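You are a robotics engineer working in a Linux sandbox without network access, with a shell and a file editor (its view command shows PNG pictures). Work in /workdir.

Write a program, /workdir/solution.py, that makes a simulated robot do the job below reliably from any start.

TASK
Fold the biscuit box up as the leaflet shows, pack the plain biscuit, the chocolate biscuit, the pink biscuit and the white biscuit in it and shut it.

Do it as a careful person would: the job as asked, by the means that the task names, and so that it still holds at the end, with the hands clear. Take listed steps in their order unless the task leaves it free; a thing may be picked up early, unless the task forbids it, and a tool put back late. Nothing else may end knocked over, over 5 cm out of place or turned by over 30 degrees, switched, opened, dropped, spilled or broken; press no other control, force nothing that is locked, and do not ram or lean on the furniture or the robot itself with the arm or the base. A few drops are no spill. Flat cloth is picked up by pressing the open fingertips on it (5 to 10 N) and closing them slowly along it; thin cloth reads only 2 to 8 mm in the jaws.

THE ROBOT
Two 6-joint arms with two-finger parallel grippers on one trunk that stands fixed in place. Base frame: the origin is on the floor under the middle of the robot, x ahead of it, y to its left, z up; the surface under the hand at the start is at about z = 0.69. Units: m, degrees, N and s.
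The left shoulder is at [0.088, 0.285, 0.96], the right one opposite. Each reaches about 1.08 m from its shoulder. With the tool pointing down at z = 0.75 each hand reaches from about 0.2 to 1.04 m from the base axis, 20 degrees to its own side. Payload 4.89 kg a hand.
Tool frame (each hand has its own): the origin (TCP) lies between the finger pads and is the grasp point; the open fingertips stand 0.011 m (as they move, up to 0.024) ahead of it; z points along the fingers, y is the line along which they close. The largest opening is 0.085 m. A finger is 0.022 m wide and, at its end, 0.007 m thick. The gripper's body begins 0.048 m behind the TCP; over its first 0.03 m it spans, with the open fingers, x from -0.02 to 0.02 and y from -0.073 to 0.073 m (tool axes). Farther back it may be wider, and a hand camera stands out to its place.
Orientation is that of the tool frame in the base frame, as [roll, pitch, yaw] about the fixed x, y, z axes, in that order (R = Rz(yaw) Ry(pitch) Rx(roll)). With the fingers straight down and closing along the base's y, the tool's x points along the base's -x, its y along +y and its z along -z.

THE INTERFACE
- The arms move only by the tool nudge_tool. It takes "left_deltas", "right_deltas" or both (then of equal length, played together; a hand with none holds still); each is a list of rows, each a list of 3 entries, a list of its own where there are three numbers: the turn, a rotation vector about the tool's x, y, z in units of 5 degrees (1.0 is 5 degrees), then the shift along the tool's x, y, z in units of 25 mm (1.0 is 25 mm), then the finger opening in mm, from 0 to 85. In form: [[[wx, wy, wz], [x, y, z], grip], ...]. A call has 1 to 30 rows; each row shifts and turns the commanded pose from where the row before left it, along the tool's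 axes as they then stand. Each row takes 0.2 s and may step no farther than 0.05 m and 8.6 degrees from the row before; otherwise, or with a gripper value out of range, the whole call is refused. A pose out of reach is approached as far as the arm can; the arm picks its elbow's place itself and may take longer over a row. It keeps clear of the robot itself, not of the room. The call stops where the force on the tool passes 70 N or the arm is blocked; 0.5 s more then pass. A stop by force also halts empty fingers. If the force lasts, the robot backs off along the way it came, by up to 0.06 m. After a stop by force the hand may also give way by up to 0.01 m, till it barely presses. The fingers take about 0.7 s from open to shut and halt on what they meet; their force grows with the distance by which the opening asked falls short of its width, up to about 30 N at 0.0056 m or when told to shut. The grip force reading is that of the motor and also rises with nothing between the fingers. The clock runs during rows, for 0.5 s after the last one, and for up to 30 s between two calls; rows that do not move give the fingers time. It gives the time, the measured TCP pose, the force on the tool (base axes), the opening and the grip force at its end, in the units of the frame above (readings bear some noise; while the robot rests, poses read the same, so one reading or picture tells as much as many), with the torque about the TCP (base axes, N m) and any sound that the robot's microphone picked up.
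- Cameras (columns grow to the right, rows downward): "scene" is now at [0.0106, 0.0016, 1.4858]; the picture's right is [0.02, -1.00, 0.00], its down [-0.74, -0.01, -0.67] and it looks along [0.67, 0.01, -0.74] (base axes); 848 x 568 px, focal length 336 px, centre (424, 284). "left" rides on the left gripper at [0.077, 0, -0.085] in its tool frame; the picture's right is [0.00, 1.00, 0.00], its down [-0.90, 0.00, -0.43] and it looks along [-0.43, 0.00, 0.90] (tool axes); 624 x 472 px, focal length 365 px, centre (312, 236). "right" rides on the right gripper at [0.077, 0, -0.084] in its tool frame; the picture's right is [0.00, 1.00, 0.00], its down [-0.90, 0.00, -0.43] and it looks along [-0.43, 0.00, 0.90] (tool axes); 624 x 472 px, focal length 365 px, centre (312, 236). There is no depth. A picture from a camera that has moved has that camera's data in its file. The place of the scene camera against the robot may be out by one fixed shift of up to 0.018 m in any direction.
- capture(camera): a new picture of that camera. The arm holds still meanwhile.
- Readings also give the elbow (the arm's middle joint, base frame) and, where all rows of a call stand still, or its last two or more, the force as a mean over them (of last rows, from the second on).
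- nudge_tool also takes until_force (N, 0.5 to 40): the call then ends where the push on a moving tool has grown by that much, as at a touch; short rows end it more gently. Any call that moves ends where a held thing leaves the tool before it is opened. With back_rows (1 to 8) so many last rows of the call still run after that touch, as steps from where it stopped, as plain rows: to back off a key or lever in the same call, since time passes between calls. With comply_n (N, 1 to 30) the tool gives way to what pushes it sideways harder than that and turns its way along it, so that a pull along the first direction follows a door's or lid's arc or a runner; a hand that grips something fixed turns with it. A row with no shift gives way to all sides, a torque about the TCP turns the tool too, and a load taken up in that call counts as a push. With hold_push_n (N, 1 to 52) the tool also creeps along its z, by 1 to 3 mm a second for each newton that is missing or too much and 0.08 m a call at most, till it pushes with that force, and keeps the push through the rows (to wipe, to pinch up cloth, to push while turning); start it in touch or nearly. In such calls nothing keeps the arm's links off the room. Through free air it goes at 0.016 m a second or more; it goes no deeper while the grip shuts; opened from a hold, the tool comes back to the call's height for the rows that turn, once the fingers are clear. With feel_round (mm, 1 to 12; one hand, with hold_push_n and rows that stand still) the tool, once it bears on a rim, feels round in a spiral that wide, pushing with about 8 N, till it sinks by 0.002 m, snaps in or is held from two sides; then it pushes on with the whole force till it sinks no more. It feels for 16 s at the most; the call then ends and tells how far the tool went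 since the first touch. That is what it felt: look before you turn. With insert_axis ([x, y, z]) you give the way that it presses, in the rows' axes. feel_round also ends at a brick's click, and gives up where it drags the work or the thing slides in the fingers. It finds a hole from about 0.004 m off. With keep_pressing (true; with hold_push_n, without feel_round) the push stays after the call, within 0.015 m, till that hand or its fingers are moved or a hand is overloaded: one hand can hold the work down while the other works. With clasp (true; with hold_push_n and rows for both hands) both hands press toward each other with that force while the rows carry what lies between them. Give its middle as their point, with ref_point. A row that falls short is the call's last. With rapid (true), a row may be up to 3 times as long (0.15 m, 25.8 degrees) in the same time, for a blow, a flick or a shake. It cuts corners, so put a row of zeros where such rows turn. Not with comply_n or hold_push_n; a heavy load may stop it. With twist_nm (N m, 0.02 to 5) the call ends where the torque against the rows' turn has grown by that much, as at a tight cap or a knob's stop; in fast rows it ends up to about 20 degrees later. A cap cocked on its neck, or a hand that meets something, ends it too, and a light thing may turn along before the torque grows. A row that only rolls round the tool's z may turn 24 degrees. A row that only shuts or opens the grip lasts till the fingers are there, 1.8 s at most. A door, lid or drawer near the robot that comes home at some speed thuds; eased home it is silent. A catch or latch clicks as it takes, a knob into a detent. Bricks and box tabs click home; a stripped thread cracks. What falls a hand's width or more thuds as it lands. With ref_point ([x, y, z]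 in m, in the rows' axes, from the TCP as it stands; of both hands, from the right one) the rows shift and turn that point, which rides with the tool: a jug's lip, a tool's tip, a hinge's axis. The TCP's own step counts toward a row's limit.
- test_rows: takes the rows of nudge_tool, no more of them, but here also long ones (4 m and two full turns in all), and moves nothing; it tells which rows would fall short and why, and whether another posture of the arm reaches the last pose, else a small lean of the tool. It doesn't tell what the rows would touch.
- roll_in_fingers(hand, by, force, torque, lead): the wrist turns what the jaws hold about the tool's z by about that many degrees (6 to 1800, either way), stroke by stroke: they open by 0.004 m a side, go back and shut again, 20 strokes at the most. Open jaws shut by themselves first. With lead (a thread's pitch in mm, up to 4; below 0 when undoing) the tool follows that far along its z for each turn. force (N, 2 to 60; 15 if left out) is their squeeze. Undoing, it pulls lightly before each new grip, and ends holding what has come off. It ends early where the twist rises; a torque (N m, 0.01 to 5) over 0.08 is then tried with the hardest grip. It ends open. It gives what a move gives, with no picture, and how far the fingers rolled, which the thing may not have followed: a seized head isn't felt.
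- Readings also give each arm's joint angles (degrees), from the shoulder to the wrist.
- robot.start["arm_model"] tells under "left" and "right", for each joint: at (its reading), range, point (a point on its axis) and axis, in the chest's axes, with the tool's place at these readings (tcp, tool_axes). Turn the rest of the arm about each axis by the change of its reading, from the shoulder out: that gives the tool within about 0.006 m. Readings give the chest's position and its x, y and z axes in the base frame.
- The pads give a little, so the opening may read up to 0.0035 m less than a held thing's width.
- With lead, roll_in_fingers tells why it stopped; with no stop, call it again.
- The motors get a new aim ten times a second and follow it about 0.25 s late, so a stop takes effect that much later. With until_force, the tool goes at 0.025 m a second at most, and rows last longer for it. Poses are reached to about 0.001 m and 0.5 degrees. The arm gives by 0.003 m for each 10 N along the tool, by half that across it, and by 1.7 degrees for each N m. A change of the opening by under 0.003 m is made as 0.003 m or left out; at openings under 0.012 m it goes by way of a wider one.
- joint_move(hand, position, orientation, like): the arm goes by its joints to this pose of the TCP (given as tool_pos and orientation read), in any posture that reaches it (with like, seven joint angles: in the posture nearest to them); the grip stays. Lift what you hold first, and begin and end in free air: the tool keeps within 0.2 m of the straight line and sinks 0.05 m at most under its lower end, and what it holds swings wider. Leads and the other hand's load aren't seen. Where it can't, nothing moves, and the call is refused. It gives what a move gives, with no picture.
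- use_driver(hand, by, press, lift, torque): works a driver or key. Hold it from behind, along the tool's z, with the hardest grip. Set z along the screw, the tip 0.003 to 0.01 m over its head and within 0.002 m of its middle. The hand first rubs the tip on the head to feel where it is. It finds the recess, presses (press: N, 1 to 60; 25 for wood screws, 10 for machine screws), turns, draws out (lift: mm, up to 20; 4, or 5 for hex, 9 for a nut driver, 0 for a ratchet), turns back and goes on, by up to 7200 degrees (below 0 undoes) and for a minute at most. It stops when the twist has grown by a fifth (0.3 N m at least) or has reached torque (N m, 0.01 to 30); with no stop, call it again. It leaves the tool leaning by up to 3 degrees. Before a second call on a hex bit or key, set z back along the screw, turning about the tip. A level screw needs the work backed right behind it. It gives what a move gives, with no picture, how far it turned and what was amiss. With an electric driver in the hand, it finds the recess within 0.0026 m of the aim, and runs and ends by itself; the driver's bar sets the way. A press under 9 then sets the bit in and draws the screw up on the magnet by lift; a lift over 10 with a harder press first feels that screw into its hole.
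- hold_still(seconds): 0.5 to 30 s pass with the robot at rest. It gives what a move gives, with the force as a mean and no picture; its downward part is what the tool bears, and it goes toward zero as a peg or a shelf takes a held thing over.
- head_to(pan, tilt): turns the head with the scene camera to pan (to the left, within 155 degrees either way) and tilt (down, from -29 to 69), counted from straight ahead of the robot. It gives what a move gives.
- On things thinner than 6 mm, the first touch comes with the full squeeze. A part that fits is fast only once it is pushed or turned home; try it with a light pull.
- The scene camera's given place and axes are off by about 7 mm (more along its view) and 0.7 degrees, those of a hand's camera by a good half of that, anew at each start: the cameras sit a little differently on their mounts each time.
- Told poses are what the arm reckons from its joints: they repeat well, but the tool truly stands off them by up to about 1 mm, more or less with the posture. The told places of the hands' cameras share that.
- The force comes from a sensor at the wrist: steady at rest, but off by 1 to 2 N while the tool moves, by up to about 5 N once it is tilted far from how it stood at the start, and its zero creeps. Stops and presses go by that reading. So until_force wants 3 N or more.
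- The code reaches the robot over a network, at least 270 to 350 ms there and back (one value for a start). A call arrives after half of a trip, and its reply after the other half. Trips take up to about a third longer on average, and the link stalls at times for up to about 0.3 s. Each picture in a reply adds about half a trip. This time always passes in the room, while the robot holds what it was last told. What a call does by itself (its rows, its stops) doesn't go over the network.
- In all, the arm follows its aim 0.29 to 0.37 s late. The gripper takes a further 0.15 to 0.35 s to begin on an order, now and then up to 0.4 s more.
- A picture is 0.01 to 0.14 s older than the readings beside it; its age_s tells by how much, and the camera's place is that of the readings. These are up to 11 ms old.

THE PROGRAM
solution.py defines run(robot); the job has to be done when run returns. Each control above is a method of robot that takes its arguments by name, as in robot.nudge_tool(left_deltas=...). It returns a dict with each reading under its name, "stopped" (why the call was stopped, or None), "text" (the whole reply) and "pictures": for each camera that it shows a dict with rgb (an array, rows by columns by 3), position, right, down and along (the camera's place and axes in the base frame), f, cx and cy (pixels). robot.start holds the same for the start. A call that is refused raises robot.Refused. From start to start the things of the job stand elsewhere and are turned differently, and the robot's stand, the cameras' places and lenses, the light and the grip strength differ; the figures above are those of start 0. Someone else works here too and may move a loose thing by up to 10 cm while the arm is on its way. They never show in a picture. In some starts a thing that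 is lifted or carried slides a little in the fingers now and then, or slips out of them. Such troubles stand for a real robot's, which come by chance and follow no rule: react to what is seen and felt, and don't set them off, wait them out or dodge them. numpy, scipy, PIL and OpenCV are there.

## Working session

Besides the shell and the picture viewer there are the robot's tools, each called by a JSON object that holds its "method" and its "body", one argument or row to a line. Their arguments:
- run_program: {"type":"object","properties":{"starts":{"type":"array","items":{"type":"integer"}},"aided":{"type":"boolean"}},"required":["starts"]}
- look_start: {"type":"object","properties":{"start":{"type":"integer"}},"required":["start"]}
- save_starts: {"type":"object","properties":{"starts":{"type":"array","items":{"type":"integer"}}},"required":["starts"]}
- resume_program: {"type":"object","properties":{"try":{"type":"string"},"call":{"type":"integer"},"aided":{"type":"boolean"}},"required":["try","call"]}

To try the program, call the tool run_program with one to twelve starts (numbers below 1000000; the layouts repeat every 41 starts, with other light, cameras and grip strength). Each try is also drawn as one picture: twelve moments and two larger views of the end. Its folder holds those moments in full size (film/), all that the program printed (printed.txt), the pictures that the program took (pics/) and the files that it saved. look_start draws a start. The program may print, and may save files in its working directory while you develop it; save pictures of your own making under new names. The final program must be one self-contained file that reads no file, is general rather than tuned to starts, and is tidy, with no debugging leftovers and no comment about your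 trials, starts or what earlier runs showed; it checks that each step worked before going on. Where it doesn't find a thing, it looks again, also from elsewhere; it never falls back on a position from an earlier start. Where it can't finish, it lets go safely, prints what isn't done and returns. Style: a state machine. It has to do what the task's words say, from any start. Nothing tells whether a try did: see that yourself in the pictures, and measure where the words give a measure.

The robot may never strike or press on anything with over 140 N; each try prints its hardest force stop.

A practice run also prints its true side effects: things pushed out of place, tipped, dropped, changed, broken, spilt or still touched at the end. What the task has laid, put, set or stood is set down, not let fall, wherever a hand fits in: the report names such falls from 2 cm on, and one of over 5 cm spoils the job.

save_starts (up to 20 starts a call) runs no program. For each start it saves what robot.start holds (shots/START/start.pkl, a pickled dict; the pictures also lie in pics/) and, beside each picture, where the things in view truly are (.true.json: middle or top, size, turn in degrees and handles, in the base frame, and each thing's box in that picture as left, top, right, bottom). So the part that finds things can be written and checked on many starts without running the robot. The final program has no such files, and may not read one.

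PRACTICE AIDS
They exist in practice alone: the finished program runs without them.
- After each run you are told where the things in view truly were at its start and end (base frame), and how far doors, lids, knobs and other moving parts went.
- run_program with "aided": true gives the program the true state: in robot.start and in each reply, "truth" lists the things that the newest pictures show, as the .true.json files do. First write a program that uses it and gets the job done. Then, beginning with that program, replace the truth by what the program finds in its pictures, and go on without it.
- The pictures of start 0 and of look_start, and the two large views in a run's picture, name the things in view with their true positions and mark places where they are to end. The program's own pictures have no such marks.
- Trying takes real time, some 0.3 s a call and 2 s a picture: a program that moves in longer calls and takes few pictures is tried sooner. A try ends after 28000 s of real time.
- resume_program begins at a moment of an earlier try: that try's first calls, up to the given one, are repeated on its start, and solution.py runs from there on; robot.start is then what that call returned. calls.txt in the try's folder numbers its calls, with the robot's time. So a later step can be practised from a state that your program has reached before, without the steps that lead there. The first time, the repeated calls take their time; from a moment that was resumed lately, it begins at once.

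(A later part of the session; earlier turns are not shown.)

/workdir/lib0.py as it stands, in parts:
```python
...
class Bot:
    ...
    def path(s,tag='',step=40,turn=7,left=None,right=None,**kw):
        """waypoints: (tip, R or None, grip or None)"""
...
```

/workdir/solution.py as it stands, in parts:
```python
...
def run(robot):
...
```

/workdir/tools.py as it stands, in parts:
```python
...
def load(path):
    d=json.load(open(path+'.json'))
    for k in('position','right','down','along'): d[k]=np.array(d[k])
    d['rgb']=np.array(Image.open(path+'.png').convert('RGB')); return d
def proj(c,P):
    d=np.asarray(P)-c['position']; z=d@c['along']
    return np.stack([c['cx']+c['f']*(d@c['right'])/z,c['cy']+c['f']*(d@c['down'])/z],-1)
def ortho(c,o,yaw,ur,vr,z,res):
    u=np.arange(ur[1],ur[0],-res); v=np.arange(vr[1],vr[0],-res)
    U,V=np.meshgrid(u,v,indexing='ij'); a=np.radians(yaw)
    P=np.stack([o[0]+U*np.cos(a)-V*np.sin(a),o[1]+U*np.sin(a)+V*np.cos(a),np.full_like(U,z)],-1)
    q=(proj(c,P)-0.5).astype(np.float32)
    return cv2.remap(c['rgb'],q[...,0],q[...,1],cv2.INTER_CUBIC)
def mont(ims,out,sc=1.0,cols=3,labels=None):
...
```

{"method": "run_program", "body": {
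  "starts": [5,20,32,33],
  "aided": true
}}

```text
start 5: the program ran to its end; ended at 50 s after 24 calls; force stops 0; side effects: none; picture: runs/035_start5/film.png
truly, at the start (base frame, m): biscuit box middle [0.647, -0.064, 0.691], turned -111.0 degrees; plain biscuit middle [0.643, 0.148, 0.708], turned -15.0 degrees; biscuit box inside top [0.648, -0.065, 0.693], turned -111.0 degrees; chocolate biscuit middle [0.664, 0.231, 0.708], turned 35.0 degrees; pink biscuit middle [0.554, 0.174, 0.708], turned 85.0 degrees; white biscuit middle [0.575, 0.256, 0.708], turned 135.0 degrees; biscuit tray middle [0.61, 0.202, 0.694], turned 75.0 degrees; biscuit box right side middle [0.607, -0.169, 0.691], turned to -0.0 degrees (shut 90.0, open 0.0); biscuit box right back ear middle [0.702, -0.205, 0.691], turned to 0.0 degrees (shut 90.0, open 0.0); biscuit box back wall middle [0.742, -0.1, 0.691], turned to -0.0 degrees (shut 90.0, open 0.0); biscuit box left front ear middle [0.59, 0.077, 0.691], turned to -0.0 degrees (shut 90.0, open 0.0); biscuit box right front ear middle [0.511, -0.132, 0.691], turned to -0.0 degrees (shut 90.0, open 0.0); biscuit box right lid wing middle [0.8, -0.231, 0.691], turned to 0.0 degrees (shut 90.0, open 0.0); biscuit box front wall middle [0.551, -0.028, 0.691], turned to -0.0 degrees (shut 90.0, open 0.0); biscuit box lid middle [0.833, -0.135, 0.691], turned to 0.0 degrees (shut 90.0, open 0.0); box leaflet middle [0.864, 0.302, 0.823], turned -89.0 degrees
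truly, at the end (base frame, m): biscuit box middle [0.625, -0.123, 0.692], turned -102.0 degrees; plain biscuit middle [0.643, 0.148, 0.708], turned -15.0 degrees; biscuit box inside top [0.627, -0.124, 0.693], turned -102.0 degrees; chocolate biscuit middle [0.664, 0.231, 0.708], turned 35.0 degrees; pink biscuit middle [0.554, 0.174, 0.708], turned 85.0 degrees; white biscuit middle [0.575, 0.256, 0.708], turned 135.0 degrees; biscuit box back wall middle [0.725, -0.144, 0.692], turned to 0.0 degrees (shut 90.0, open 0.0); biscuit box right side middle [0.602, -0.233, 0.692], turned to 0.0 degrees (shut 90.0, open 0.0); biscuit box right back ear middle [0.702, -0.254, 0.692], turned to 0.0 degrees (shut 90.0, open 0.0); biscuit box front wall middle [0.525, -0.103, 0.692], turned to 0.0 degrees (shut 90.0, open 0.0); biscuit box left side middle [0.648, -0.013, 0.692], turned to 0.0 degrees (shut 90.0, open 0.0); biscuit box left back ear middle [0.747, -0.034, 0.692], turned to 0.0 degrees (shut 90.0, open 0.0); biscuit box wall top middle [0.496, -0.097, 0.692], turned to -0.0 degrees (shut 90.0, open 0.0); biscuit box right front ear middle [0.502, -0.212, 0.692], turned to 0.0 degrees (shut 90.0, open 0.0); biscuit box lid middle [0.82, -0.164, 0.692], turned to -0.0 degrees (shut 90.0, open 0.0); biscuit box left front ear middle [0.547, 0.007, 0.692], turned to 0.0 degrees (shut 90.0, open 0.0)
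truly, parts that move: biscuit box right side turns from 90 (shut) to 0 (open) degrees: -0 at the start, -0 to -0 on the way, 0 at the end; biscuit box right back ear turns from 90 (shut) to 0 (open) degrees: 0 at the start, 0 to 0 on the way, 0 at the end; biscuit box back wall turns from 90 (shut) to 0 (open) degrees: -0 at the start, -0 to -0 on the way, 0 at the end; biscuit box left front ear turns from 90 (shut) to 0 (open) degrees: -0 at the start, -0 to -0 on the way, 0 at the end; biscuit box right front ear turns from 90 (shut) to 0 (open) degrees: -0 at the start, -0 to -0 on the way, 0 at the end; biscuit box right lid wing turns from 90 (shut) to 0 (open) degrees: 0 at the start, 0 to 0 on the way, 0 at the end; biscuit box front wall turns from 90 (shut) to 0 (open) degrees: -0 at the start, -0 to -0 on the way, 0 at the end; biscuit box lid turns from 90 (shut) to 0 (open) degrees: 0 at the start, 0 to 0 on the way, -0 at the end

start 20: the program ran to its end; ended at 52 s after 24 calls; force stops 0; side effects: none; picture: runs/035_start20/film.png
truly, at the start (base frame, m): biscuit box middle [0.567, -0.124, 0.691], turned -108.0 degrees; plain biscuit middle [0.595, 0.076, 0.708], turned -90.0 degrees; biscuit box inside top [0.569, -0.124, 0.693], turned -108.0 degrees; chocolate biscuit middle [0.68, 0.078, 0.708], turned -40.0 degrees; pink biscuit middle [0.596, 0.169, 0.708], turned 10.0 degrees; white biscuit middle [0.681, 0.171, 0.708], turned 60.0 degrees; biscuit box right lid wing middle [0.728, -0.283, 0.691], turned to 0.0 degrees (shut 90.0, open 0.0); biscuit box right back ear middle [0.629, -0.262, 0.691], turned to 0.0 degrees (shut 90.0, open 0.0); box leaflet middle [0.868, 0.259, 0.823], turned -87.0 degrees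; biscuit box lid middle [0.756, -0.185, 0.691], turned to 0.0 degrees (shut 90.0, open 0.0); biscuit box lid flap middle [0.844, -0.214, 0.691], turned to 0.0 degrees (shut 90.0, open 0.0); biscuit box back wall middle [0.664, -0.155, 0.691], turned to -0.0 degrees (shut 90.0, open 0.0); biscuit box right side middle [0.532, -0.23, 0.691], turned to 0.0 degrees (shut 90.0, open 0.0); biscuit tray middle [0.638, 0.123, 0.694], turned 0.0 degrees; biscuit box left lid wing middle [0.791, -0.09, 0.691], turned to 0.0 degrees (shut 90.0, open 0.0); biscuit box left back ear middle [0.698, -0.049, 0.691], turned to 0.0 degrees (shut 90.0, open 0.0)
truly, at the end (base frame, m): biscuit box middle [0.546, -0.18, 0.692], turned -100.0 degrees; plain biscuit middle [0.595, 0.076, 0.708], turned -90.0 degrees; biscuit box inside top [0.548, -0.181, 0.693], turned -100.0 degrees; chocolate biscuit middle [0.68, 0.078, 0.708], turned -40.0 degrees; pink biscuit middle [0.596, 0.169, 0.708], turned 10.0 degrees; white biscuit middle [0.681, 0.171, 0.708], turned 60.0 degrees; biscuit box back wall middle [0.647, -0.198, 0.692], turned to -0.0 degrees (shut 90.0, open 0.0); biscuit box right side middle [0.527, -0.291, 0.692], turned to 0.0 degrees (shut 90.0, open 0.0); biscuit box right back ear middle [0.627, -0.308, 0.692], turned to 0.0 degrees (shut 90.0, open 0.0); biscuit box front wall middle [0.446, -0.163, 0.692], turned to 0.0 degrees (shut 90.0, open 0.0); biscuit box left side middle [0.566, -0.07, 0.692], turned to 0.0 degrees (shut 90.0, open 0.0); biscuit box left back ear middle [0.666, -0.088, 0.692], turned to 0.0 degrees (shut 90.0, open 0.0); biscuit box wall top middle [0.417, -0.158, 0.692], turned to 0.0 degrees (shut 90.0, open 0.0); biscuit box right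 front ear middle [0.426, -0.273, 0.692], turned to 0.0 degrees (shut 90.0, open 0.0); biscuit box lid middle [0.743, -0.215, 0.691], turned to 0.0 degrees (shut 90.0, open 0.0); biscuit box left front ear middle [0.465, -0.052, 0.692], turned to 0.0 degrees (shut 90.0, open 0.0)
truly, parts that move: biscuit box right lid wing turns from 90 (shut) to 0 (open) degrees: 0 at the start, 0 to 0 on the way, 0 at the end; biscuit box right back ear turns from 90 (shut) to 0 (open) degrees: 0 at the start, 0 to 0 on the way, 0 at the end; biscuit box lid turns from 90 (shut) to 0 (open) degrees: 0 at the start, 0 to 0 on the way, 0 at the end; biscuit box lid flap turns from 90 (shut) to 0 (open) degrees: 0 at the start, 0 to 0 on the way, 0 at the end; biscuit box back wall turns from 90 (shut) to 0 (open) degrees: -0 at the start, -0 to -0 on the way, -0 at the end; biscuit box right side turns from 90 (shut) to 0 (open) degrees: 0 at the start, 0 to 0 on the way, 0 at the end; biscuit box left lid wing turns from 90 (shut) to 0 (open) degrees: 0 at the start, 0 to 0 on the way, 0 at the end; biscuit box left back ear turns from 90 (shut) to 0 (open) degrees: 0 at the start, 0 to 0 on the way, 0 at the end

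start 32: the program crashed; ended at 23 s after 10 calls; force stops 0; side effects: none; picture: runs/035_start32/film.png
truly, at the start (base frame, m): biscuit box middle [0.755, -0.25, 0.691], turned -101.0 degrees; plain biscuit middle [0.732, -0.04, 0.708], turned -50.0 degrees; biscuit box inside top [0.756, -0.25, 0.693], turned -101.0 degrees; chocolate biscuit middle [0.795, 0.016, 0.708], turned 0.0 degrees; pink biscuit middle [0.672, 0.031, 0.708], turned 50.0 degrees; white biscuit middle [0.736, 0.088, 0.708], turned 100.0 degrees; biscuit box right side middle [0.734, -0.36, 0.691], turned to -0.0 degrees (shut 90.0, open 0.0); biscuit box right front ear middle [0.633, -0.34, 0.691], turned to -0.0 degrees (shut 90.0, open 0.0); biscuit box right back ear middle [0.834, -0.379, 0.691], turned to 0.0 degrees (shut 90.0, open 0.0); biscuit box front wall middle [0.654, -0.23, 0.691], turned to -0.0 degrees (shut 90.0, open 0.0); biscuit box back wall middle [0.855, -0.269, 0.691], turned to -0.0 degrees (shut 90.0, open 0.0); biscuit box wall top middle [0.626, -0.225, 0.691], turned to -0.0 degrees (shut 90.0, open 0.0); biscuit box inner wall middle [0.598, -0.22, 0.691], turned to -0.0 degrees (shut 90.0, open 0.0); biscuit box right lid wing middle [0.934, -0.387, 0.691], turned to 0.0 degrees (shut 90.0, open 0.0); biscuit box left side middle [0.776, -0.139, 0.691], turned to -0.0 degrees (shut 90.0, open 0.0); biscuit box lid middle [0.95, -0.287, 0.691], turned to 0.0 degrees (shut 90.0, open 0.0)
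truly, at the end (base frame, m): biscuit box middle [0.755, -0.25, 0.691], turned -101.0 degrees; plain biscuit middle [0.732, -0.04, 0.708], turned -50.0 degrees; biscuit box inside top [0.756, -0.25, 0.693], turned -101.0 degrees; chocolate biscuit middle [0.795, 0.016, 0.708], turned 0.0 degrees; pink biscuit middle [0.672, 0.031, 0.708], turned 50.0 degrees; white biscuit middle [0.736, 0.088, 0.708], turned 100.0 degrees; biscuit box left front ear middle [0.675, -0.12, 0.691], turned to -0.0 degrees (shut 90.0, open 0.0); biscuit box left side middle [0.776, -0.139, 0.691], turned to -0.0 degrees (shut 90.0, open 0.0); biscuit tray middle [0.734, 0.023, 0.694], turned 40.0 degrees; biscuit box front wall middle [0.654, -0.23, 0.691], turned to -0.0 degrees (shut 90.0, open 0.0); biscuit box wall top middle [0.626, -0.225, 0.691], turned to -0.0 degrees (shut 90.0, open 0.0); biscuit box left back ear middle [0.876, -0.159, 0.691], turned to 0.0 degrees (shut 90.0, open 0.0); biscuit box inner wall middle [0.598, -0.22, 0.691], turned to -0.0 degrees (shut 90.0, open 0.0); biscuit box back wall middle [0.855, -0.269, 0.691], turned to -0.0 degrees (shut 90.0, open 0.0); biscuit box right front ear middle [0.633, -0.34, 0.691], turned to -0.0 degrees (shut 90.0, open 0.0); biscuit box left lid wing middle [0.973, -0.188, 0.691], turned to 0.0 degrees (shut 90.0, open 0.0)
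truly, parts that move: biscuit box right side turns from 90 (shut) to 0 (open) degrees: -0 at the start, -0 to -0 on the way, -0 at the end; biscuit box right front ear turns from 90 (shut) to 0 (open) degrees: -0 at the start, -0 to -0 on the way, -0 at the end; biscuit box right back ear turns from 90 (shut) to 0 (open) degrees: 0 at the start, 0 to 0 on the way, 0 at the end; biscuit box front wall turns from 90 (shut) to 0 (open) degrees: -0 at the start, -0 to -0 on the way, -0 at the end; biscuit box back wall turns from 90 (shut) to 0 (open) degrees: -0 at the start, -0 to -0 on the way, -0 at the end; biscuit box wall top turns from 90 (shut) to 0 (open) degrees: -0 at the start, -0 to -0 on the way, -0 at the end; biscuit box inner wall turns from 90 (shut) to 0 (open) degrees: -0 at the start, -0 to -0 on the way, -0 at the end; biscuit box right lid wing turns from 90 (shut) to 0 (open) degrees: 0 at the start, 0 to 0 on the way, 0 at the end
reach

start 33: the program crashed; ended at 9 s after 5 calls; force stops 0; side effects: none; picture: runs/035_start33/film.png
truly, at the start (base frame, m): biscuit box middle [0.743, -0.051, 0.691], turned -124.0 degrees; plain biscuit middle [0.626, 0.229, 0.708], turned -134.0 degrees; biscuit box inside top [0.744, -0.052, 0.693], turned -124.0 degrees; chocolate biscuit middle [0.688, 0.171, 0.708], turned -84.0 degrees; pink biscuit middle [0.692, 0.294, 0.708], turned -34.0 degrees; white biscuit middle [0.754, 0.236, 0.708], turned 16.0 degrees; biscuit box right front ear middle [0.595, -0.086, 0.691], turned to -0.0 degrees (shut 90.0, open 0.0); biscuit box right side middle [0.679, -0.144, 0.691], turned to -0.0 degrees (shut 90.0, open 0.0); biscuit box wall top middle [0.634, 0.023, 0.691],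 turned to -0.0 degrees (shut 90.0, open 0.0); biscuit box front wall middle [0.658, 0.007, 0.691], turned to -0.0 degrees (shut 90.0, open 0.0); biscuit box inner wall middle [0.611, 0.039, 0.691], turned to -0.0 degrees (shut 90.0, open 0.0); biscuit tray middle [0.69, 0.232, 0.694], turned -45.0 degrees; biscuit box right back ear middle [0.764, -0.201, 0.691], turned to 0.0 degrees (shut 90.0, open 0.0); biscuit box back wall middle [0.827, -0.109, 0.691], turned to -0.0 degrees (shut 90.0, open 0.0); biscuit box left front ear middle [0.721, 0.099, 0.691], turned to -0.0 degrees (shut 90.0, open 0.0); biscuit box left side middle [0.806, 0.041, 0.691], turned to -0.0 degrees (shut 90.0, open 0.0)
truly, at the end (base frame, m): biscuit box middle [0.743, -0.051, 0.691], turned -124.0 degrees; plain biscuit middle [0.626, 0.229, 0.708], turned -134.0 degrees; biscuit box inside top [0.744, -0.052, 0.693], turned -124.0 degrees; chocolate biscuit middle [0.688, 0.171, 0.708], turned -84.0 degrees; pink biscuit middle [0.692, 0.294, 0.708], turned -34.0 degrees; white biscuit middle [0.754, 0.236, 0.708], turned 16.0 degrees; biscuit box back wall middle [0.827, -0.109, 0.691], turned to -0.0 degrees (shut 90.0, open 0.0); biscuit box left side middle [0.806, 0.041, 0.691], turned to -0.0 degrees (shut 90.0, open 0.0); biscuit box front wall middle [0.658, 0.007, 0.691], turned to -0.0 degrees (shut 90.0, open 0.0); biscuit box right side middle [0.679, -0.144, 0.691], turned to -0.0 degrees (shut 90.0, open 0.0); biscuit box left back ear middle [0.89, -0.016, 0.691], turned to 0.0 degrees (shut 90.0, open 0.0); biscuit box wall top middle [0.634, 0.023, 0.691], turned to -0.0 degrees (shut 90.0, open 0.0); biscuit box right back ear middle [0.764, -0.201, 0.691],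 turned to 0.0 degrees (shut 90.0, open 0.0); biscuit box left front ear middle [0.721, 0.099, 0.691], turned to -0.0 degrees (shut 90.0, open 0.0); biscuit box right front ear middle [0.595, -0.086, 0.691], turned to -0.0 degrees (shut 90.0, open 0.0); biscuit tray middle [0.69, 0.232, 0.694], turned -45.0 degrees
truly, parts that move: biscuit box right front ear turns from 90 (shut) to 0 (open) degrees: -0 at the start, -0 to -0 on the way, -0 at the end; biscuit box right side turns from 90 (shut) to 0 (open) degrees: -0 at the start, -0 to -0 on the way, -0 at the end; biscuit box wall top turns from 90 (shut) to 0 (open) degrees: -0 at the start, -0 to -0 on the way, -0 at the end; biscuit box front wall turns from 90 (shut) to 0 (open) degrees: -0 at the start, -0 to -0 on the way, -0 at the end; biscuit box inner wall turns from 90 (shut) to 0 (open) degrees: -0 at the start, -0 to -0 on the way, -0 at the end; biscuit box right back ear turns from 90 (shut) to 0 (open) degrees: 0 at the start, 0 to 0 on the way, 0 at the end; biscuit box back wall turns from 90 (shut) to 0 (open) degrees: -0 at the start, -0 to -0 on the way, -0 at the end; biscuit box left front ear turns from 90 (shut) to 0 (open) degrees: -0 at the start, -0 to -0 on the way, -0 at the end
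reach
```

```bash
cd /workdir; for r in runs/035*; do echo $r; tail -9 $r/log.txt | cut -c1-200; done
```

```text
runs/035_start20
#12 view L(39.8,16.0,170.0) F(-1.6,-0.7,-0.3) w0 R(-100.4,-379.5,251.4) F(0.1,-0.3,0.5) w0  box(0,0,1,y-18,t0) 
#14 view L(-8.5,80.3,110.6) F(1.5,1.3,0.6) w0 R(-100.4,-379.5,251.4) F(0.2,-0.4,0.4) w0  box(0,0,1,y-18,t0) 
#18 touch L(-212.9,330.4,250.9) F(-0.1,-0.3,0.4) w0 R(31.8,0.0,2.5) F(0.5,0.1,0.9) w70  box(0,0,1,y0,t0) stopped in row 6 (right hand): the force on the tool changed by as much as was asked; the 
#19 load L(-213.0,330.3,250.9) F(-0.0,-0.6,0.4) w0 R(31.8,0.0,2.3) F(0.1,-0.9,4.9) w70  box(0,0,1,y0,t0) 
#20 drag L(-213.0,330.4,250.9) F(0.2,-0.3,0.5) w0 R(30.9,-17.5,2.6) F(0.4,2.0,3.7) w70  box(-1,-14,1,y2,t0) 
#21 drag L(-213.0,330.3,250.9) F(0.2,-0.5,0.5) w0 R(28.3,-36.9,2.7) F(0.0,1.5,3.6) w70  box(-2,-29,1,y4,t0) 
#22 drag L(-213.0,330.4,250.9) F(0.1,-0.2,0.3) w0 R(25.2,-75.2,2.5) F(0.1,2.1,4.6) w70  box(-3,-60,1,y8,t0) 
#23  L(-212.9,330.4,250.8) F(0.0,0.0,0.3) w0 R(24.4,-75.7,50.7) F(0.4,-0.2,-0.7) w70  box(-3,-60,2,y8,t0) 
#24 end L(-212.9,330.4,250.8) F(0.0,0.0,0.3) w0 R(24.4,-75.7,50.7) F(0.4,-0.2,-0.7) w70  box(-3,-60,2,y8,t0) 
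runs/035_start32
right_ft_torque: [-0.02, -0.01, -0.02]
right_width: 0.0
right_finger_force: 20.8
right_joint angles: [-31.7, 21.2, 0.0, 91.3, 112.4, 90.1, -31.7]
right_elbow: [0.1939, -0.4948, 1.3561]
left joints allow a turn about the tool's z of: [200.0, -150.0]
chest position: [-0.0002, 0.0001, 0.96]
chest axes: [[1.0, -0.0001, 0.0], [0.0001, 1.0, 0.0], [0.0, 0.0, 1.0]]
head pan, tilt: [-2.7, 47.4]
runs/035_start33
right_width: 0.0
right_finger_force: 16.2
right_joint angles: [16.3, 72.2, 0.0, 1.7, 49.6, 84.6, 11.1]
right_elbow: [0.4459, -0.3, 1.0899]
right hand out of reach, approached as far as the arm can: row 1 (row 1: joint 3 at its end (1 is at the shoulder); short by 0.003 m and 3.0 degrees)
right joints allow a turn about the tool's z of: [160.0, -180.0]
chest position: [0.0001, 0.0, 0.96]
chest axes: [[1.0, 0.0, -0.0001], [0.0, 1.0, -0.0001], [0.0001, 0.0001, 1.0]]
head pan, tilt: [9.2, 48.4]
runs/035_start5
#12 view L(40.2,16.5,169.7) F(0.5,1.1,0.6) w0 R(-100.3,-379.7,251.1) F(0.4,0.4,-0.1) w0  box(0,0,1,y-21,t0) 
#14 view L(-7.2,79.6,110.3) F(0.6,-3.0,-0.7) w0 R(-100.3,-379.6,251.2) F(0.6,-0.1,-0.5) w0  box(0,0,1,y-21,t0) 
#18 touch L(-228.7,318.7,251.3) F(0.1,-0.1,0.1) w0 R(27.9,1.2,3.4) F(0.9,0.7,0.2) w71  box(0,0,1,y0,t0) stopped in row 6 (right hand): the force on the tool changed by as much as was asked; the 
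#19 load L(-228.7,318.6,251.3) F(-0.2,-0.2,-0.1) w0 R(27.9,1.2,3.2) F(0.1,-0.2,3.6) w71  box(0,0,1,y0,t0) 
#20 drag L(-228.7,318.6,251.3) F(-0.1,-0.4,-0.2) w0 R(27.6,-16.9,3.1) F(-0.3,2.5,2.6) w71  box(-1,-15,2,y2,t0) 
#21 drag L(-228.7,318.6,251.3) F(-0.4,-0.4,-0.1) w0 R(26.8,-35.9,3.2) F(0.2,2.8,4.6) w71  box(0,-31,1,y4,t0) 
#22 drag L(-228.7,318.6,251.3) F(-0.1,-0.6,-0.1) w0 R(25.6,-74.5,3.1) F(0.4,2.9,3.8) w71  box(1,-63,1,y9,t0) 
#23  L(-228.7,318.7,251.3) F(0.3,-0.1,0.2) w0 R(25.2,-75.0,51.0) F(0.3,0.1,-0.9) w71  box(1,-63,2,y9,t0) 
#24 end L(-228.7,318.7,251.3) F(0.3,-0.1,0.2) w0 R(25.2,-75.0,51.0) F(0.3,0.1,-0.9) w71  box(1,-63,2,y9,t0) 
```

```bash
cd /workdir
python3 - <<'E'
import json,numpy as np,pickle
seen={}
for s in range(40):
  for cam in('scene','left','right'):
    T=json.load(open(f'/workdir/shots/{s}/pics/000_{cam}.true.json')); T=T if isinstance(T,list) else T['things']
    D={t['name']:t for t in T}
    if 'biscuit box' not in D: continue
    b=D['biscuit box']; a=np.radians(b['yaw']+90); R=np.array([[np.cos(a),np.sin(a)],[-np.sin(a),np.cos(a)]])
    for n,t in D.items():
        if n.startswith('biscuit box') and 'centre' in t: seen.setdefault(n,[]).append(np.r_[R@(np.array(t['centre'][:2])-b['centre'][:2])*1000,np.array(t.get('size',[0,0,0]))*1000])
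for n,v in seen.items(): print(n[12:],len(v),np.round(np.mean(v,0),1))
st=pickle.load(open('/workdir/shots/3/start.pkl','rb'))
m=st['arm_model']
for h in('right','left'):
    print(h,{k:v for k,v in m[h].items() if k!='joints'} if isinstance(m[h],dict) else m[h])
    if isinstance(m[h],dict) and 'joints' in m[h]:
        for j in m[h]['joints']: print(j)
E
grep -h "out of reach" runs/035_start32/log.txt; grep "^#" runs/035_start32/log.txt | tail -2
```

```text
 120 [  0.   0. 173. 153.   3.]
right front ear 114 [-102.5 -111.9    0.     0.     0. ]
right side 120 [  -0.  -112.1    0.     0.     0. ]
front wall 114 [-102.3   -0.     0.     0.     0. ]
wall top 102 [-131.1   -0.     0.     0.     0. ]
inner wall 90 [-159.6    0.2    0.     0.     0. ]
right back ear 120 [ 101.7 -112.     0.     0.     0. ]
back wall 117 [102.3   0.    0.    0.    0. ]
left front ear 63 [-102.4  112.1    0.     0.     0. ]
right lid wing 66 [ 202.6 -101.6    0.     0.     0. ]
left side 81 [1.000e-01 1.122e+02 0.000e+00 0.000e+00 0.000e+00]
lid 51 [199.2   0.    0.    0.    0. ]
left back ear 15 [101.9 111.6   0.    0.    0. ]
lid flap 12 [291.3  -0.8   0.    0.    0. ]
left lid wing 9 [202.8 100.4   0.    0.    0. ]
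right {'at': [9.86, 15.88, 0.0, 89.79, 105.69, 90.02, 9.82], 'range': [[-170.0, 170.0], [-95.0, 112.0], [0.0, 0.0], [2.0, 164.0], [-66.0, 273.0], [-170.0, 170.0], [-175.0, 175.0]], 'point': [[0.06, -0.42, 0.0], [0.0364, -0.284, 0.0], [0.0364, -0.284, 0.0], [0.1734, -0.3932, 0.4088], [0.5452, -0.3285, 0.3029], [0.5235, -0.2034, 0.3029], [0.622, -0.1863, 0.2029]], 'axis': [[0.0, 0.0, 1.0], [-0.1713, 0.9852, 0.0], [0.0, 0.0, 0.0], [-0.1713, 0.9852, 0.0], [0.1713, -0.9852, 0.0], [-0.9852, -0.1713, -0.0002], [0.0003, -0.0003, -1.0]], 'slides': [False, False, False, False, False, False, False], 'tcp': [0.6221, -0.1864, 0.0608], 'tool_axes': [[-1.0, -0.0007, -0.0003], [-0.0007, 1.0, -0.0003], [0.0003, -0.0003, -1.0]]}
left {'at': [-6.05, 20.23, 0.0, 98.05, 118.29, 89.99, -6.07], 'range': [[-170.0, 170.0], [-95.0, 112.0], [0.0, 0.0], [2.0, 164.0], [-66.0, 273.0], [-170.0, 170.0], [-175.0, 175.0]], 'point': [[0.06, 0.42, 0.0], [0.0746, 0.2828, 0.0], [0.0746, 0.2828, 0.0], [0.2069, 0.4285, 0.3988], [0.5502, 0.4649, 0.2131], [0.5636, 0.3386, 0.2131], [0.663, 0.3492, 0.1131]], 'axis': [[0.0, 0.0, -1.0], [-0.1055, 0.9944, 0.0], [0.0, 0.0, 0.0], [-0.1055, 0.9944, 0.0], [0.1055, -0.9944, 0.0], [0.9944, 0.1055, 0.0003], [-0.0003, 0.0001, 1.0]], 'slides': [False, False, False, False, False, False, False], 'tcp': [0.6631, 0.3492, -0.0289], 'tool_axes': [[-1.0, 0.0003, -0.0003], [0.0003, 1.0, -0.0001], [0.0003, -0.0001, -1.0]]}
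left hand out of reach, approached as far as the arm can: row 7 (row 7: joint 3 at its end (1 is at the shoulder); short by 0.015 m and 1.0 degrees)
#5 view L(-100.1,400.1,250.2) F(-0.3,0.0,0.3) w0 R(39.6,-16.1,168.7) F(-0.7,-2.1,-0.6) w0  box(0,0,1,y-11,t0) 
#7 view L(-100.1,400.1,250.2) F(-0.2,0.0,0.0) w0 R(-7.9,-80.5,109.4) F(0.7,1.1,0.0) w0  box(0,0,1,y-11,t0) 
```

```bash
cd /workdir; cat > kin.py <<'E'
import numpy as np, pickle
from scipy.spatial.transform import Rotation as Rot
M=pickle.load(open('/workdir/shots/3/start.pkl','rb'))['arm_model']
IDX=[0,1,3,4,5,6]
def rod(a,t):
    K=np.array([[0,-a[2],a[1]],[a[2],0,-a[0]],[-a[1],a[0],0]]); return np.eye(3)+np.sin(t)*K+(1-np.cos(t))*K@K
class Arm:
    def __init__(s,h):
        m=M[h]; s.q0=np.radians(m['at'])[IDX]; s.P=np.array(m['point'])[IDX]+[0,0,.96]; s.A=np.array(m['axis'])[IDX]; s.A/=np.linalg.norm(s.A,axis=1)[:,None]
        s.rng=np.array(m['range'])[IDX]; s.tcp=np.array(m['tcp'])+[0,0,.96]; s.R=Rot.from_matrix(np.array(m['tool_axes']).T).as_matrix()
    def fk(s,q):
        R=np.eye(3); t=np.zeros(3); P=[];A=[]
        for p,a,d in zip(s.P,s.A,q-s.q0):
            p1=R@p+t; a1=R@a; P.append(p1);A.append(a1); Q=rod(a1,d); R=Q@R; t=Q@(t-p1)+p1
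        return R@s.tcp+t,R@s.R,np.array(P),np.array(A)
    def ik(s,p,R,q=None):
        q=(s.q0 if q is None else q).copy(); p0,R0,_,_=s.fk(q)
        rv=Rot.from_matrix(R@R0.T).as_rotvec()
        for k in list(np.linspace(0,1,8)[1:])+[1]*12:
            x,Q,P,A=s.fk(q); e=np.r_[p0+(p-p0)*k-x,Rot.from_matrix(Rot.from_rotvec(rv*k).as_matrix()@R0@Q.T).as_rotvec()*.3]
            if k==1 and np.linalg.norm(e)<2e-4: break
            J=np.vstack([np.cross(A,x-P).T,A.T*.3]); q+=np.clip(np.linalg.solve(J.T@J+1e-4*np.eye(6),J.T@e),-.5,.5)
            q[2]=max(q[2],0.02)
        return q,np.linalg.norm(e)
    def caps(s,q):
        x,R,P,A=s.fk(q); inw=(P[4]-P[3]); inw/=np.linalg.norm(inw); z=R[:,2]
        w2=P[4]+A[4]*((P[5]-P[4])@A[4])
        return [(P[1],P[2]+inw*.13,.06),(P[2],P[3],.045),(P[3],P[4]+inw*.05,.045),(P[4],w2+(w2-P[4])*.5,.045),(w2-z*.05,x-z*.09,.042),(x-z*.09,x-z*.05,.04),(x-z*.09+R[:,0]*.07,x-z*.1+R[:,0]*.07,.025),(x-z*.05,x+z*.015,.012)]
def segd(a,b,c,d):
    t=np.linspace(0,1,12)[:,None]; X=a+(b-a)*t; Y=c+(d-c)*t
    return np.linalg.norm(X[:,None]-Y[None],axis=2).min()
ARMS={h:Arm(h) for h in('left','right')}
def gap(ql,qr):
    return min(segd(a,b,c,d)-r-s for a,b,r in ARMS['left'].caps(ql) for c,d,s in ARMS['right'].caps(qr))
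DOWN=np.diag([-1.,1.,-1.])
def rot(ax,d): return Rot.from_euler(ax,d,degrees=True).as_matrix()
def ori(yaw,lean=0,roll=0): return rot('z',yaw)@rot('y',-lean)@rot('x',roll)@DOWN
def solve(h,c,psi,tip,R):
    B=rot('z',psi); R=B@R; p=np.r_[c,.69]+B@np.array(tip,float)/1000-R[:,2]*.024
    q,e=ARMS[h].ik(p,R); d=np.degrees(q)
    m=np.minimum(d-ARMS[h].rng[:,0],ARMS[h].rng[:,1]-d)
    return q,(-99 if e>1e-3 else m.min()),m.argmin()
def table(poses,cs,psi):
    print(' '*14,*[f'{c[0]:.2f},{c[1]:.2f}   ' for c in cs])
    for name,L,Rr in poses:
        out=[]
        for c in cs:
            ql,ml,jl=solve('left',c,psi,*L); qr,mr,jr=solve('right',c,psi,*Rr)
            out.append(f'{ml:3.0f}/{mr:3.0f} g{gap(ql,qr)*1000:4.0f} ')
        print(f'{name:14s}',*out)
if __name__=='__main__':
    print('refusal gap',gap(np.radians([45.6,50.6,84.6,145.9,100.3,-46.1]),np.radians([0.6,70.2,27.1,97.2,89.8,1.6])))
    hl=((0,10,3),ori(-90,20)); hr=((0,-10,3),ori(90,20)); hs=((10,86.5,16),ori(0,-25))
    P1=[('sideR',hl,((0,-58,35),ori(90))),('sideL',((0,58,35),ori(-90)),hr),('sideL0',((0,157,0),ori(-90)),hr),('earRF',hl,((-55,-75,30),ori(0))),('earRB',hl,((55,-75,30),ori(0))),('earLF',((-55,75,30),ori(0)),hr),('earLB',((113,140,30),ori(0)),hr),
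     ('a0',hs,((-215,0,10),ori(90))),('a1',hs,((-35,0,40),ori(90))),('b0',hs,((-120,0,95),ori(90,0,-50))),('b1',hs,((-55,0,50),ori(90,0,-50)))]
    cs=[(.58,-.12),(.58,-.2),(.58,-.3),(.66,-.12),(.66,-.3),(.72,-.12),(.72,-.33),(.77,-.33)]
    table(P1,cs,0)
    hd=((145,0,3),ori(0,30))
    P2=[('raise',((-73,0,22),ori(90)),((58,0,220),ori(90))),('under',((-73,0,22),ori(90)),((335,0,70),ori(90))),('wingL0',hd,((235,160,0),ori(-90))),('wingL',hd,((235,60,17),ori(-90))),('wingR',hd,((235,-60,17),ori(90))),('wingR0',hd,((235,-160,0),ori(90))),('flap',hd,((275,0,30),ori(0))),
     ('horn40',((-74,45,54),ori(0,40)),((-15,-40,103),ori(40))),('horn0',((-74,45,54),ori(0,0)),((-24,-40,80),ori(40)))]
    cs=[(.62,-.05),(.62,-.15),(.62,-.25),(.68,-.1),(.68,-.25),(.75,-.05),(.75,-.15),(.75,-.25)]
    table(P2,cs,-90)
E
python3 kin.py
```

```text
refusal gap 0.02596905363997304
               0.58,-0.12    0.58,-0.20    0.58,-0.30    0.66,-0.12    0.66,-0.30    0.72,-0.12    0.72,-0.33    0.77,-0.33   
sideR           62/ 52 g  20   57/ 47 g  20   48/ 44 g  20   56/ 65 g  20   41/ 57 g  20   51/ 67 g  20  -99/ 68 g  32  -99/ 66 g 176 
sideL           66/ 49 g  20   60/ 45 g  20   50/ 43 g  20   59/ 63 g  20   31/ 57 g  20   53/ 63 g  20  -99/ 67 g  33  -99/ 62 g 190 
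sideL0          65/ 49 g 112   64/ 45 g 112   57/ 43 g 111   62/ 63 g 112   50/ 57 g 112   57/ 63 g 112   34/ 67 g 112    6/ 62 g 110 
earRF           62/ 42 g  47   57/ 38 g  47   48/ 34 g  47   56/ 55 g  47   41/ 48 g  47   51/ 65 g  47  -99/ 58 g  56  -99/ 67 g 184 
earRB           62/ 60 g  47   57/ 56 g  46   48/ 53 g  22   56/ 67 g  47   41/ 67 g  28   51/ 61 g  47  -99/ 65 g  33  -99/ 59 g 202 
earLF           67/ 49 g  47   65/ 45 g  40   56/ 43 g  13   65/ 63 g  47   49/ 57 g  20   60/ 63 g  47   24/ 67 g  17  -99/ 62 g  29 
earLB           61/ 49 g 129   56/ 45 g 128   45/ 43 g 117   53/ 63 g 129   13/ 57 g 115   41/ 63 g 129  -99/ 67 g 141  -99/ 62 g 277 
a0              56/ 28 g 108   49/ 20 g 110   22/ 12 g 120   45/ 38 g 107  -99/ 24 g 143   19/ 46 g 106  -99/ 32 g 167  -99/ 40 g 146 
a1              56/ 52 g -24   49/ 45 g  -7   22/ 40 g  14   45/ 64 g -26  -99/ 53 g  75   19/ 68 g -28  -99/ 63 g  99  -99/ 69 g 237 
b0              56/ 22 g 120   49/ 14 g 120   22/  4 g 120   45/ 31 g 120  -99/ 15 g 119   19/ 38 g 120  -99/ 22 g 219  -99/ 30 g 112 
b1              56/ 31 g  81   49/ 23 g  81   22/ 16 g  81   45/ 40 g  81  -99/ 27 g  83   19/ 48 g  81  -99/ 34 g 185  -99/ 42 g  80 
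               0.62,-0.05    0.62,-0.15    0.62,-0.25    0.68,-0.10    0.68,-0.25    0.75,-0.05    0.75,-0.15    0.75,-0.25   
raise           67/ 72 g  35   61/ 65 g  29   52/ 60 g  23   59/ 78 g  33   45/ 70 g  25   55/ 65 g  38   47/ 73 g  32   20/ 78 g  28 
under           67/ 51 g 250   61/ 51 g 237   52/ 55 g 216   59/ 61 g 248   45/ 65 g 222   55/ 71 g 246   47/ 71 g 247   20/ 69 g 229 
wingL0          53/ -5 g  61   45/-13 g  46   32/-21 g  35   45/ -9 g  55  -99/-20 g  51   42/ -5 g  64   22/-12 g  50  -99/-18 g  86 
wingL           53/ -5 g  63   45/-14 g  60   32/-23 g  39   45/ -9 g  62  -99/-22 g  60   42/ -5 g  62   22/-13 g  63  -99/-20 g  68 
wingR           53/ 43 g  63   45/ 40 g  62   32/ 40 g  62   45/ 51 g  62  -99/ 50 g  80   42/ 65 g  62   22/ 62 g  63  -99/ 63 g  83 
wingR0          53/ 27 g 124   45/ 24 g 124   32/ 24 g 119   45/ 34 g 124  -99/ 34 g 127   42/ 47 g 124   22/ 45 g 124  -99/ 45 g 122 
flap            53/ 51 g  57   45/ 50 g  57   32/ 51 g  57   45/ 61 g  57  -99/ 62 g  84   42/ 67 g  57   22/ 67 g  57  -99/ 67 g  77 
horn40          65/ 67 g  72   61/ 57 g  72   55/ 50 g  72   59/ 71 g  72   50/ 60 g  72   55/ 66 g  72   50/ 72 g  72   42/ 73 g  72 
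horn0           66/ 67 g -41   59/ 57 g -35   48/ 50 g -30   57/ 72 g -37   30/ 60 g -30   52/ 64 g -43   34/ 69 g -34  -99/ 72 g -42 
```

```bash
cd /workdir
python3 - <<'E'
from tools import *
fs=sorted(glob.glob('runs/035_start5/pics/*.png'))[3:10]; print(fs)
mont([Image.open(f).convert('RGB') for f in fs[1:]],'w/a.png',0.8,3,[os.path.basename(f) for f in fs[1:]])
E
cat > w/k2.py <<'E'
import sys; sys.path.insert(0,'/workdir')
from kin import *
hl=((0,10,3),ori(-90,20)); hr=((0,-10,3),ori(90,20)); hs=((30,86.5,16),ori(-179,0))
P1=[('sideR',hl,((0,-58,35),ori(90))),('sideL',((0,58,35),ori(-90)),hr),('earLF',((-55,75,30),ori(0)),hr),('earLB',((113,140,30),ori(0)),hr),('pry',hl,((-166,-120,0),ori(90))),
 ('a1',hs,((-35,-10,40),ori(90))),('b0',hs,((-120,-10,95),ori(90,0,-50)))]
cs=[(.64,-.1),(.64,-.2),(.64,-.3),(.69,-.12),(.69,-.25),(.69,-.30),(.69,-.34)]
table(P1,cs,0)
hd=((150,0,3),ori(30,35))
P2=[('wingL0',hd,((235,160,0),ori(90))),('wingL',hd,((235,60,17),ori(90))),('wingR',hd,((235,-60,17),ori(90))),('wingR0',hd,((235,-160,0),ori(90))),('flap',hd,((275,0,30),ori(0))),
 ('horn0',((-74,45,54),ori(0,0)),((-24,-40,80),ori(40))),('horn0b',((-74,-45,54),ori(0,0)),((-10,40,80),ori(90,0,15))),('horn0c',((-74,0,54),ori(0,0)),((0,0,80),ori(90,0,20))),('put',((30,35,10),ori(30)),((300,0,200),ori(90)))]
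cs=[(.62,-.05),(.62,-.15),(.62,-.25),(.69,-.05),(.69,-.15),(.69,-.25),(.69,-.28)]
table(P2,cs,-90)
E
python3 w/k2.py
```

```text
['runs/035_start5/pics/002_scene.png', 'runs/035_start5/pics/004_right.png', 'runs/035_start5/pics/007_right.png', 'runs/035_start5/pics/010_right.png', 'runs/035_start5/pics/014_left.png', 'runs/035_start5/pics/016_left.png', 'runs/035_start5/pics/019_left.png']
               0.64,-0.10    0.64,-0.20    0.64,-0.30    0.69,-0.12    0.69,-0.25    0.69,-0.30    0.69,-0.34   
sideR           59/ 63 g  20   52/ 57 g  20   43/ 54 g  20   54/ 69 g  20   43/ 64 g  20   34/ 63 g  20   18/ 62 g  20 
sideL           62/ 60 g  20   55/ 55 g  20   37/ 53 g  20   56/ 65 g  20   38/ 63 g  20   18/ 62 g  20  -99/ 62 g  25 
earLF           68/ 60 g  47   60/ 55 g  42   51/ 53 g  18   62/ 65 g  47   52/ 63 g  33   43/ 62 g  22   30/ 62 g  13 
earLB           56/ 60 g 129   49/ 55 g 126   25/ 53 g 115   49/ 65 g 129   19/ 63 g 119  -99/ 62 g 119  -99/ 62 g 133 
pry             59/ 33 g 122   52/ 27 g 142   43/ 26 g 124   54/ 39 g 124   43/ 34 g 133   34/ 34 g 125   18/ 34 g 119 
a1              21/ 62 g  -5   28/ 54 g  -2   33/ 49 g  -4   21/ 68 g  -3   29/ 60 g  -2   18/ 58 g  -7  -99/ 57 g  31 
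b0              21/ 30 g 107   28/ 19 g 113   33/ 12 g 120   21/ 33 g 106   29/ 22 g 115   18/ 19 g 118  -99/ 17 g  79 
               0.62,-0.05    0.62,-0.15    0.62,-0.25    0.69,-0.05    0.69,-0.15    0.69,-0.25    0.69,-0.28   
wingL0          53/ 60 g  87   46/ 61 g  81   36/ 61 g  79   49/ 53 g  87   41/ 54 g  81   24/ 54 g  79  -99/ 53 g  88 
wingL           53/ 63 g  58   46/ 61 g  40   36/ 61 g  27   49/ 65 g  60   41/ 66 g  43   24/ 66 g  30  -99/ 65 g  44 
wingR           53/ 43 g  51   46/ 40 g  51   36/ 40 g  48   49/ 54 g  51   41/ 52 g  51   24/ 52 g  51  -99/ 53 g  62 
wingR0          53/ 27 g 105   46/ 24 g 105   36/ 24 g  99   49/ 38 g 105   41/ 35 g 105   24/ 35 g 100  -99/ 36 g 110 
flap            53/ 51 g  58   46/ 50 g  58   36/ 51 g  58   49/ 64 g  58   41/ 62 g  58   24/ 64 g  58  -99/ 65 g  77 
horn0           66/ 67 g -41   59/ 57 g -35   48/ 50 g -30   59/ 70 g -41   52/ 69 g -35   26/ 62 g -30   10/ 60 g -28 
horn0b          66/ 72 g  22   67/ 64 g   2   59/ 59 g -18   68/ 65 g  20   61/ 70 g   3   52/ 72 g -16   46/ 72 g -21 
horn0c          70/ 62 g  19   63/ 55 g  19   55/ 51 g  19   64/ 70 g  19   57/ 67 g  19   42/ 64 g  19   33/ 63 g  19 
put             56/ 57 g 172   47/ 57 g 167   14/ 59 g 163   49/ 70 g 174   30/ 69 g 169  -99/ 71 g 294  -99/ 73 g 185 
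```

View /workdir/w/a.png

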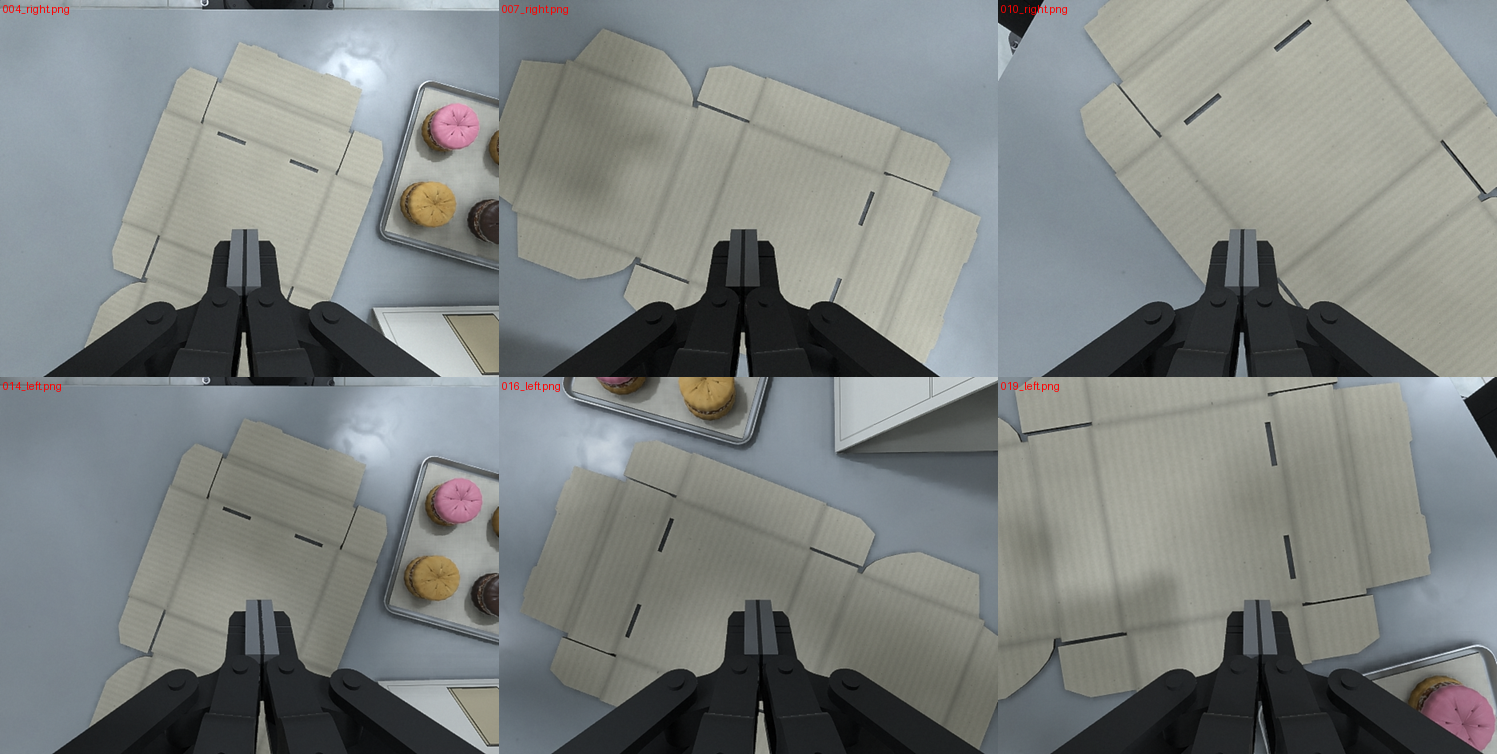

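```bash
cd /workdir; cat > w/trace.py <<'E'
import sys; sys.path.insert(0,'/workdir')
from tools import *
from scipy.optimize import least_squares
from scipy.spatial.transform import Rotation as Rot
from scipy.ndimage import map_coordinates, gaussian_filter1d
# straight edges only: (p, q) with outward normal to the left of p->q for v>0
H=[((-70,137.7),(70,137.7)),((-182,-25),(-182,25)),((312,60),(312,-60)),((210,121.5),(258,121.5))]
E=[]
for a,b in H:
    for m in(1,-1):
        A=np.array(a)*[1,m];B=np.array(b)*[1,m]; n=np.array([-(B-A)[1],(B-A)[0]])*m; n=n/np.linalg.norm(n)
        for t in np.linspace(0,1,25): E.append(np.r_[A+(B-A)*t,n])
for s in(1,-1):
    for v in np.linspace(94,116,10): E.append([-131.5,s*v,-1,0])
E=np.array(E)
def cam(c,x):
    R=np.c_[c['right'],c['down'],c['along']]; d=dict(c); Q=R@Rot.from_rotvec(x[3:]).as_matrix()
    d['position']=c['position']+R@x[:3]; d['right'],d['down'],d['along']=Q.T; return d
outs=[]
for run,ks in(('035_start5',('007_right','016_left','004_right')),('035_start20',None),('035_start32',None)):
  T=json.load(open(f'shots/{run[9:]}/pics/000_scene.true.json')); T=T if isinstance(T,list) else T['things']; b=[t for t in T if t['name']=='biscuit box'][0]
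  for f in sorted(glob.glob(f'runs/{run}/pics/*t.png'))[2:]:
    c=load(f[:-4]); im=c['rgb'].astype(float); Y=(im[...,0]+im[...,1])/2-im[...,2]; L=im.mean(2)
    a=np.radians(b['yaw']+90); Rb=np.array([[np.cos(a),-np.sin(a)],[np.sin(a),np.cos(a)]])
    W=lambda P:np.c_[P@Rb.T/1000+b['centre'][:2],np.full(len(P),.693)]
    x=np.zeros(6)
    for rng in(18,8,4):
        d=cam(c,x); q=proj(d,W(E[:,:2])); n=proj(d,W(E[:,:2]+E[:,2:]))-q; n/=np.linalg.norm(n,axis=1)[:,None]
        ts=np.arange(-rng-4,rng+4.1,.5); S=q[:,None]+n[:,None]*ts[None,:,None]-.5
        y=map_coordinates(Y,[S[...,1],S[...,0]],order=1,cval=np.nan); l=map_coordinates(L,[S[...,1],S[...,0]],order=1,cval=0)
        g=-gaussian_filter1d(y,2.5,order=1); ok=np.isfinite(y).all(1)&(l.min(1)>60); g=np.nan_to_num(g)
        k=g[:,6:-6].argmax(1)+6; i=np.arange(len(k)); ok&=g[i,k]>1.2
        t=ts[k]+.5*.5*(g[i,k-1]-g[i,k+1])/(g[i,k-1]-2*g[i,k]+g[i,k+1]-1e-9); m=(q+n*t[:,None])[ok]
        res=lambda x:np.r_[((proj(cam(c,x),W(E[ok,:2]))-m)*n[ok]).sum(1),x[:3]/.005,x[3:]/.007]
        r=least_squares(res,x,loss='soft_l1',f_scale=.5,x_scale=.01); x=r.x
    print(run,os.path.basename(f),ok.sum(),np.round(x[:3]*1000,1),np.round(np.degrees(x[3:]),2),np.round(np.std(r.fun),2))
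    if ok.sum()>100:
        o=ortho(cam(c,x),b['centre'],b['yaw']+90,(-.2,.33),(-.15,.15),.693,1/3000).astype(float); o[o.mean(2)<62]=np.nan
        o/=np.nanmedian(o[700:1100,300:600],axis=(0,1))/170; outs+= [o,o[:,::-1]]
o=np.nan_to_num(np.nanmedian(outs,0)).clip(0,255).astype(np.uint8)[:,:470]
o=np.ascontiguousarray(np.rot90(o,-1))  # u to the right, v up
for u in range(-200,330,20): x=int((u+200)*3); o[:,x:x+1:1][::6]=(255,0,0); cv2.putText(o,str(u),(x+2,465),0,.4,(255,0,0))
for v in range(0,150,20): y=int((150-v)*3); o[y:y+1,::6]=(255,0,0); cv2.putText(o,str(v),(2,y-2),0,.4,(255,0,0))
Image.fromarray(o).save('w/a.png')
np.save('w/orth.npy',np.nanmedian(outs,0))
E
python3 w/trace.py 2>&1 | grep -v Warn
```

```text
  o=np.nan_to_num(np.nanmedian(outs,0)).clip(0,255).astype(np.uint8)[:,:470]
  np.save('w/orth.npy',np.nanmedian(outs,0))
035_start5 004_right.png 128 [ 4.7  5.9 -3.3] [ 1.05 -0.5  -0.24] 0.46
035_start5 007_right.png 144 [-17.5  -1.4  -1.7] [0.9  2.47 0.1 ] 0.84
035_start5 010_right.png 47 [ 3.2 -1.  -3.4] [0.02 0.15 0.11] 0.19
035_start5 014_left.png 131 [ 2.8  8.  -4.3] [ 1.03 -0.89 -0.33] 0.48
035_start5 016_left.png 133 [-2.   7.3 -4.5] [1.2  0.14 0.8 ] 0.57
035_start5 019_left.png 61 [-5.5  0.2 -4.7] [0.09 0.   0.27] 0.21
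035_start20 004_right.png 70 [ 0.6 -1.5  6.2] [0.21 0.05 0.15] 0.23
035_start20 007_right.png 103 [ 1.4  0.1 13.2] [ 0.93  0.57 -0.6 ] 0.79
035_start20 010_right.png 42 [ 2.8 -0.7  5. ] [0.05 0.04 0.1 ] 0.24
035_start20 014_left.png 66 [ 2.2  5.5 -0.3] [-0.54  0.15 -0.44] 0.3
035_start20 016_left.png 87 [ 1.8 10.4 -0.2] [0.85 0.54 0.27] 0.6
035_start20 019_left.png 20 [ 0.3 -0.   3.3] [-0.11 -0.03 -0.32] 0.25
035_start32 004_right.png 117 [-2.6  4.4  2.3] [-0.01 -0.12  0.16] 0.18
035_start32 007_right.png 121 [-6.5  2.7  7.6] [ 0.47  0.71 -0.38] 0.78
035_start32 010_right.png 37 [-0.6  3.2  2.3] [-0.08 -0.05  0.14] 0.2
```

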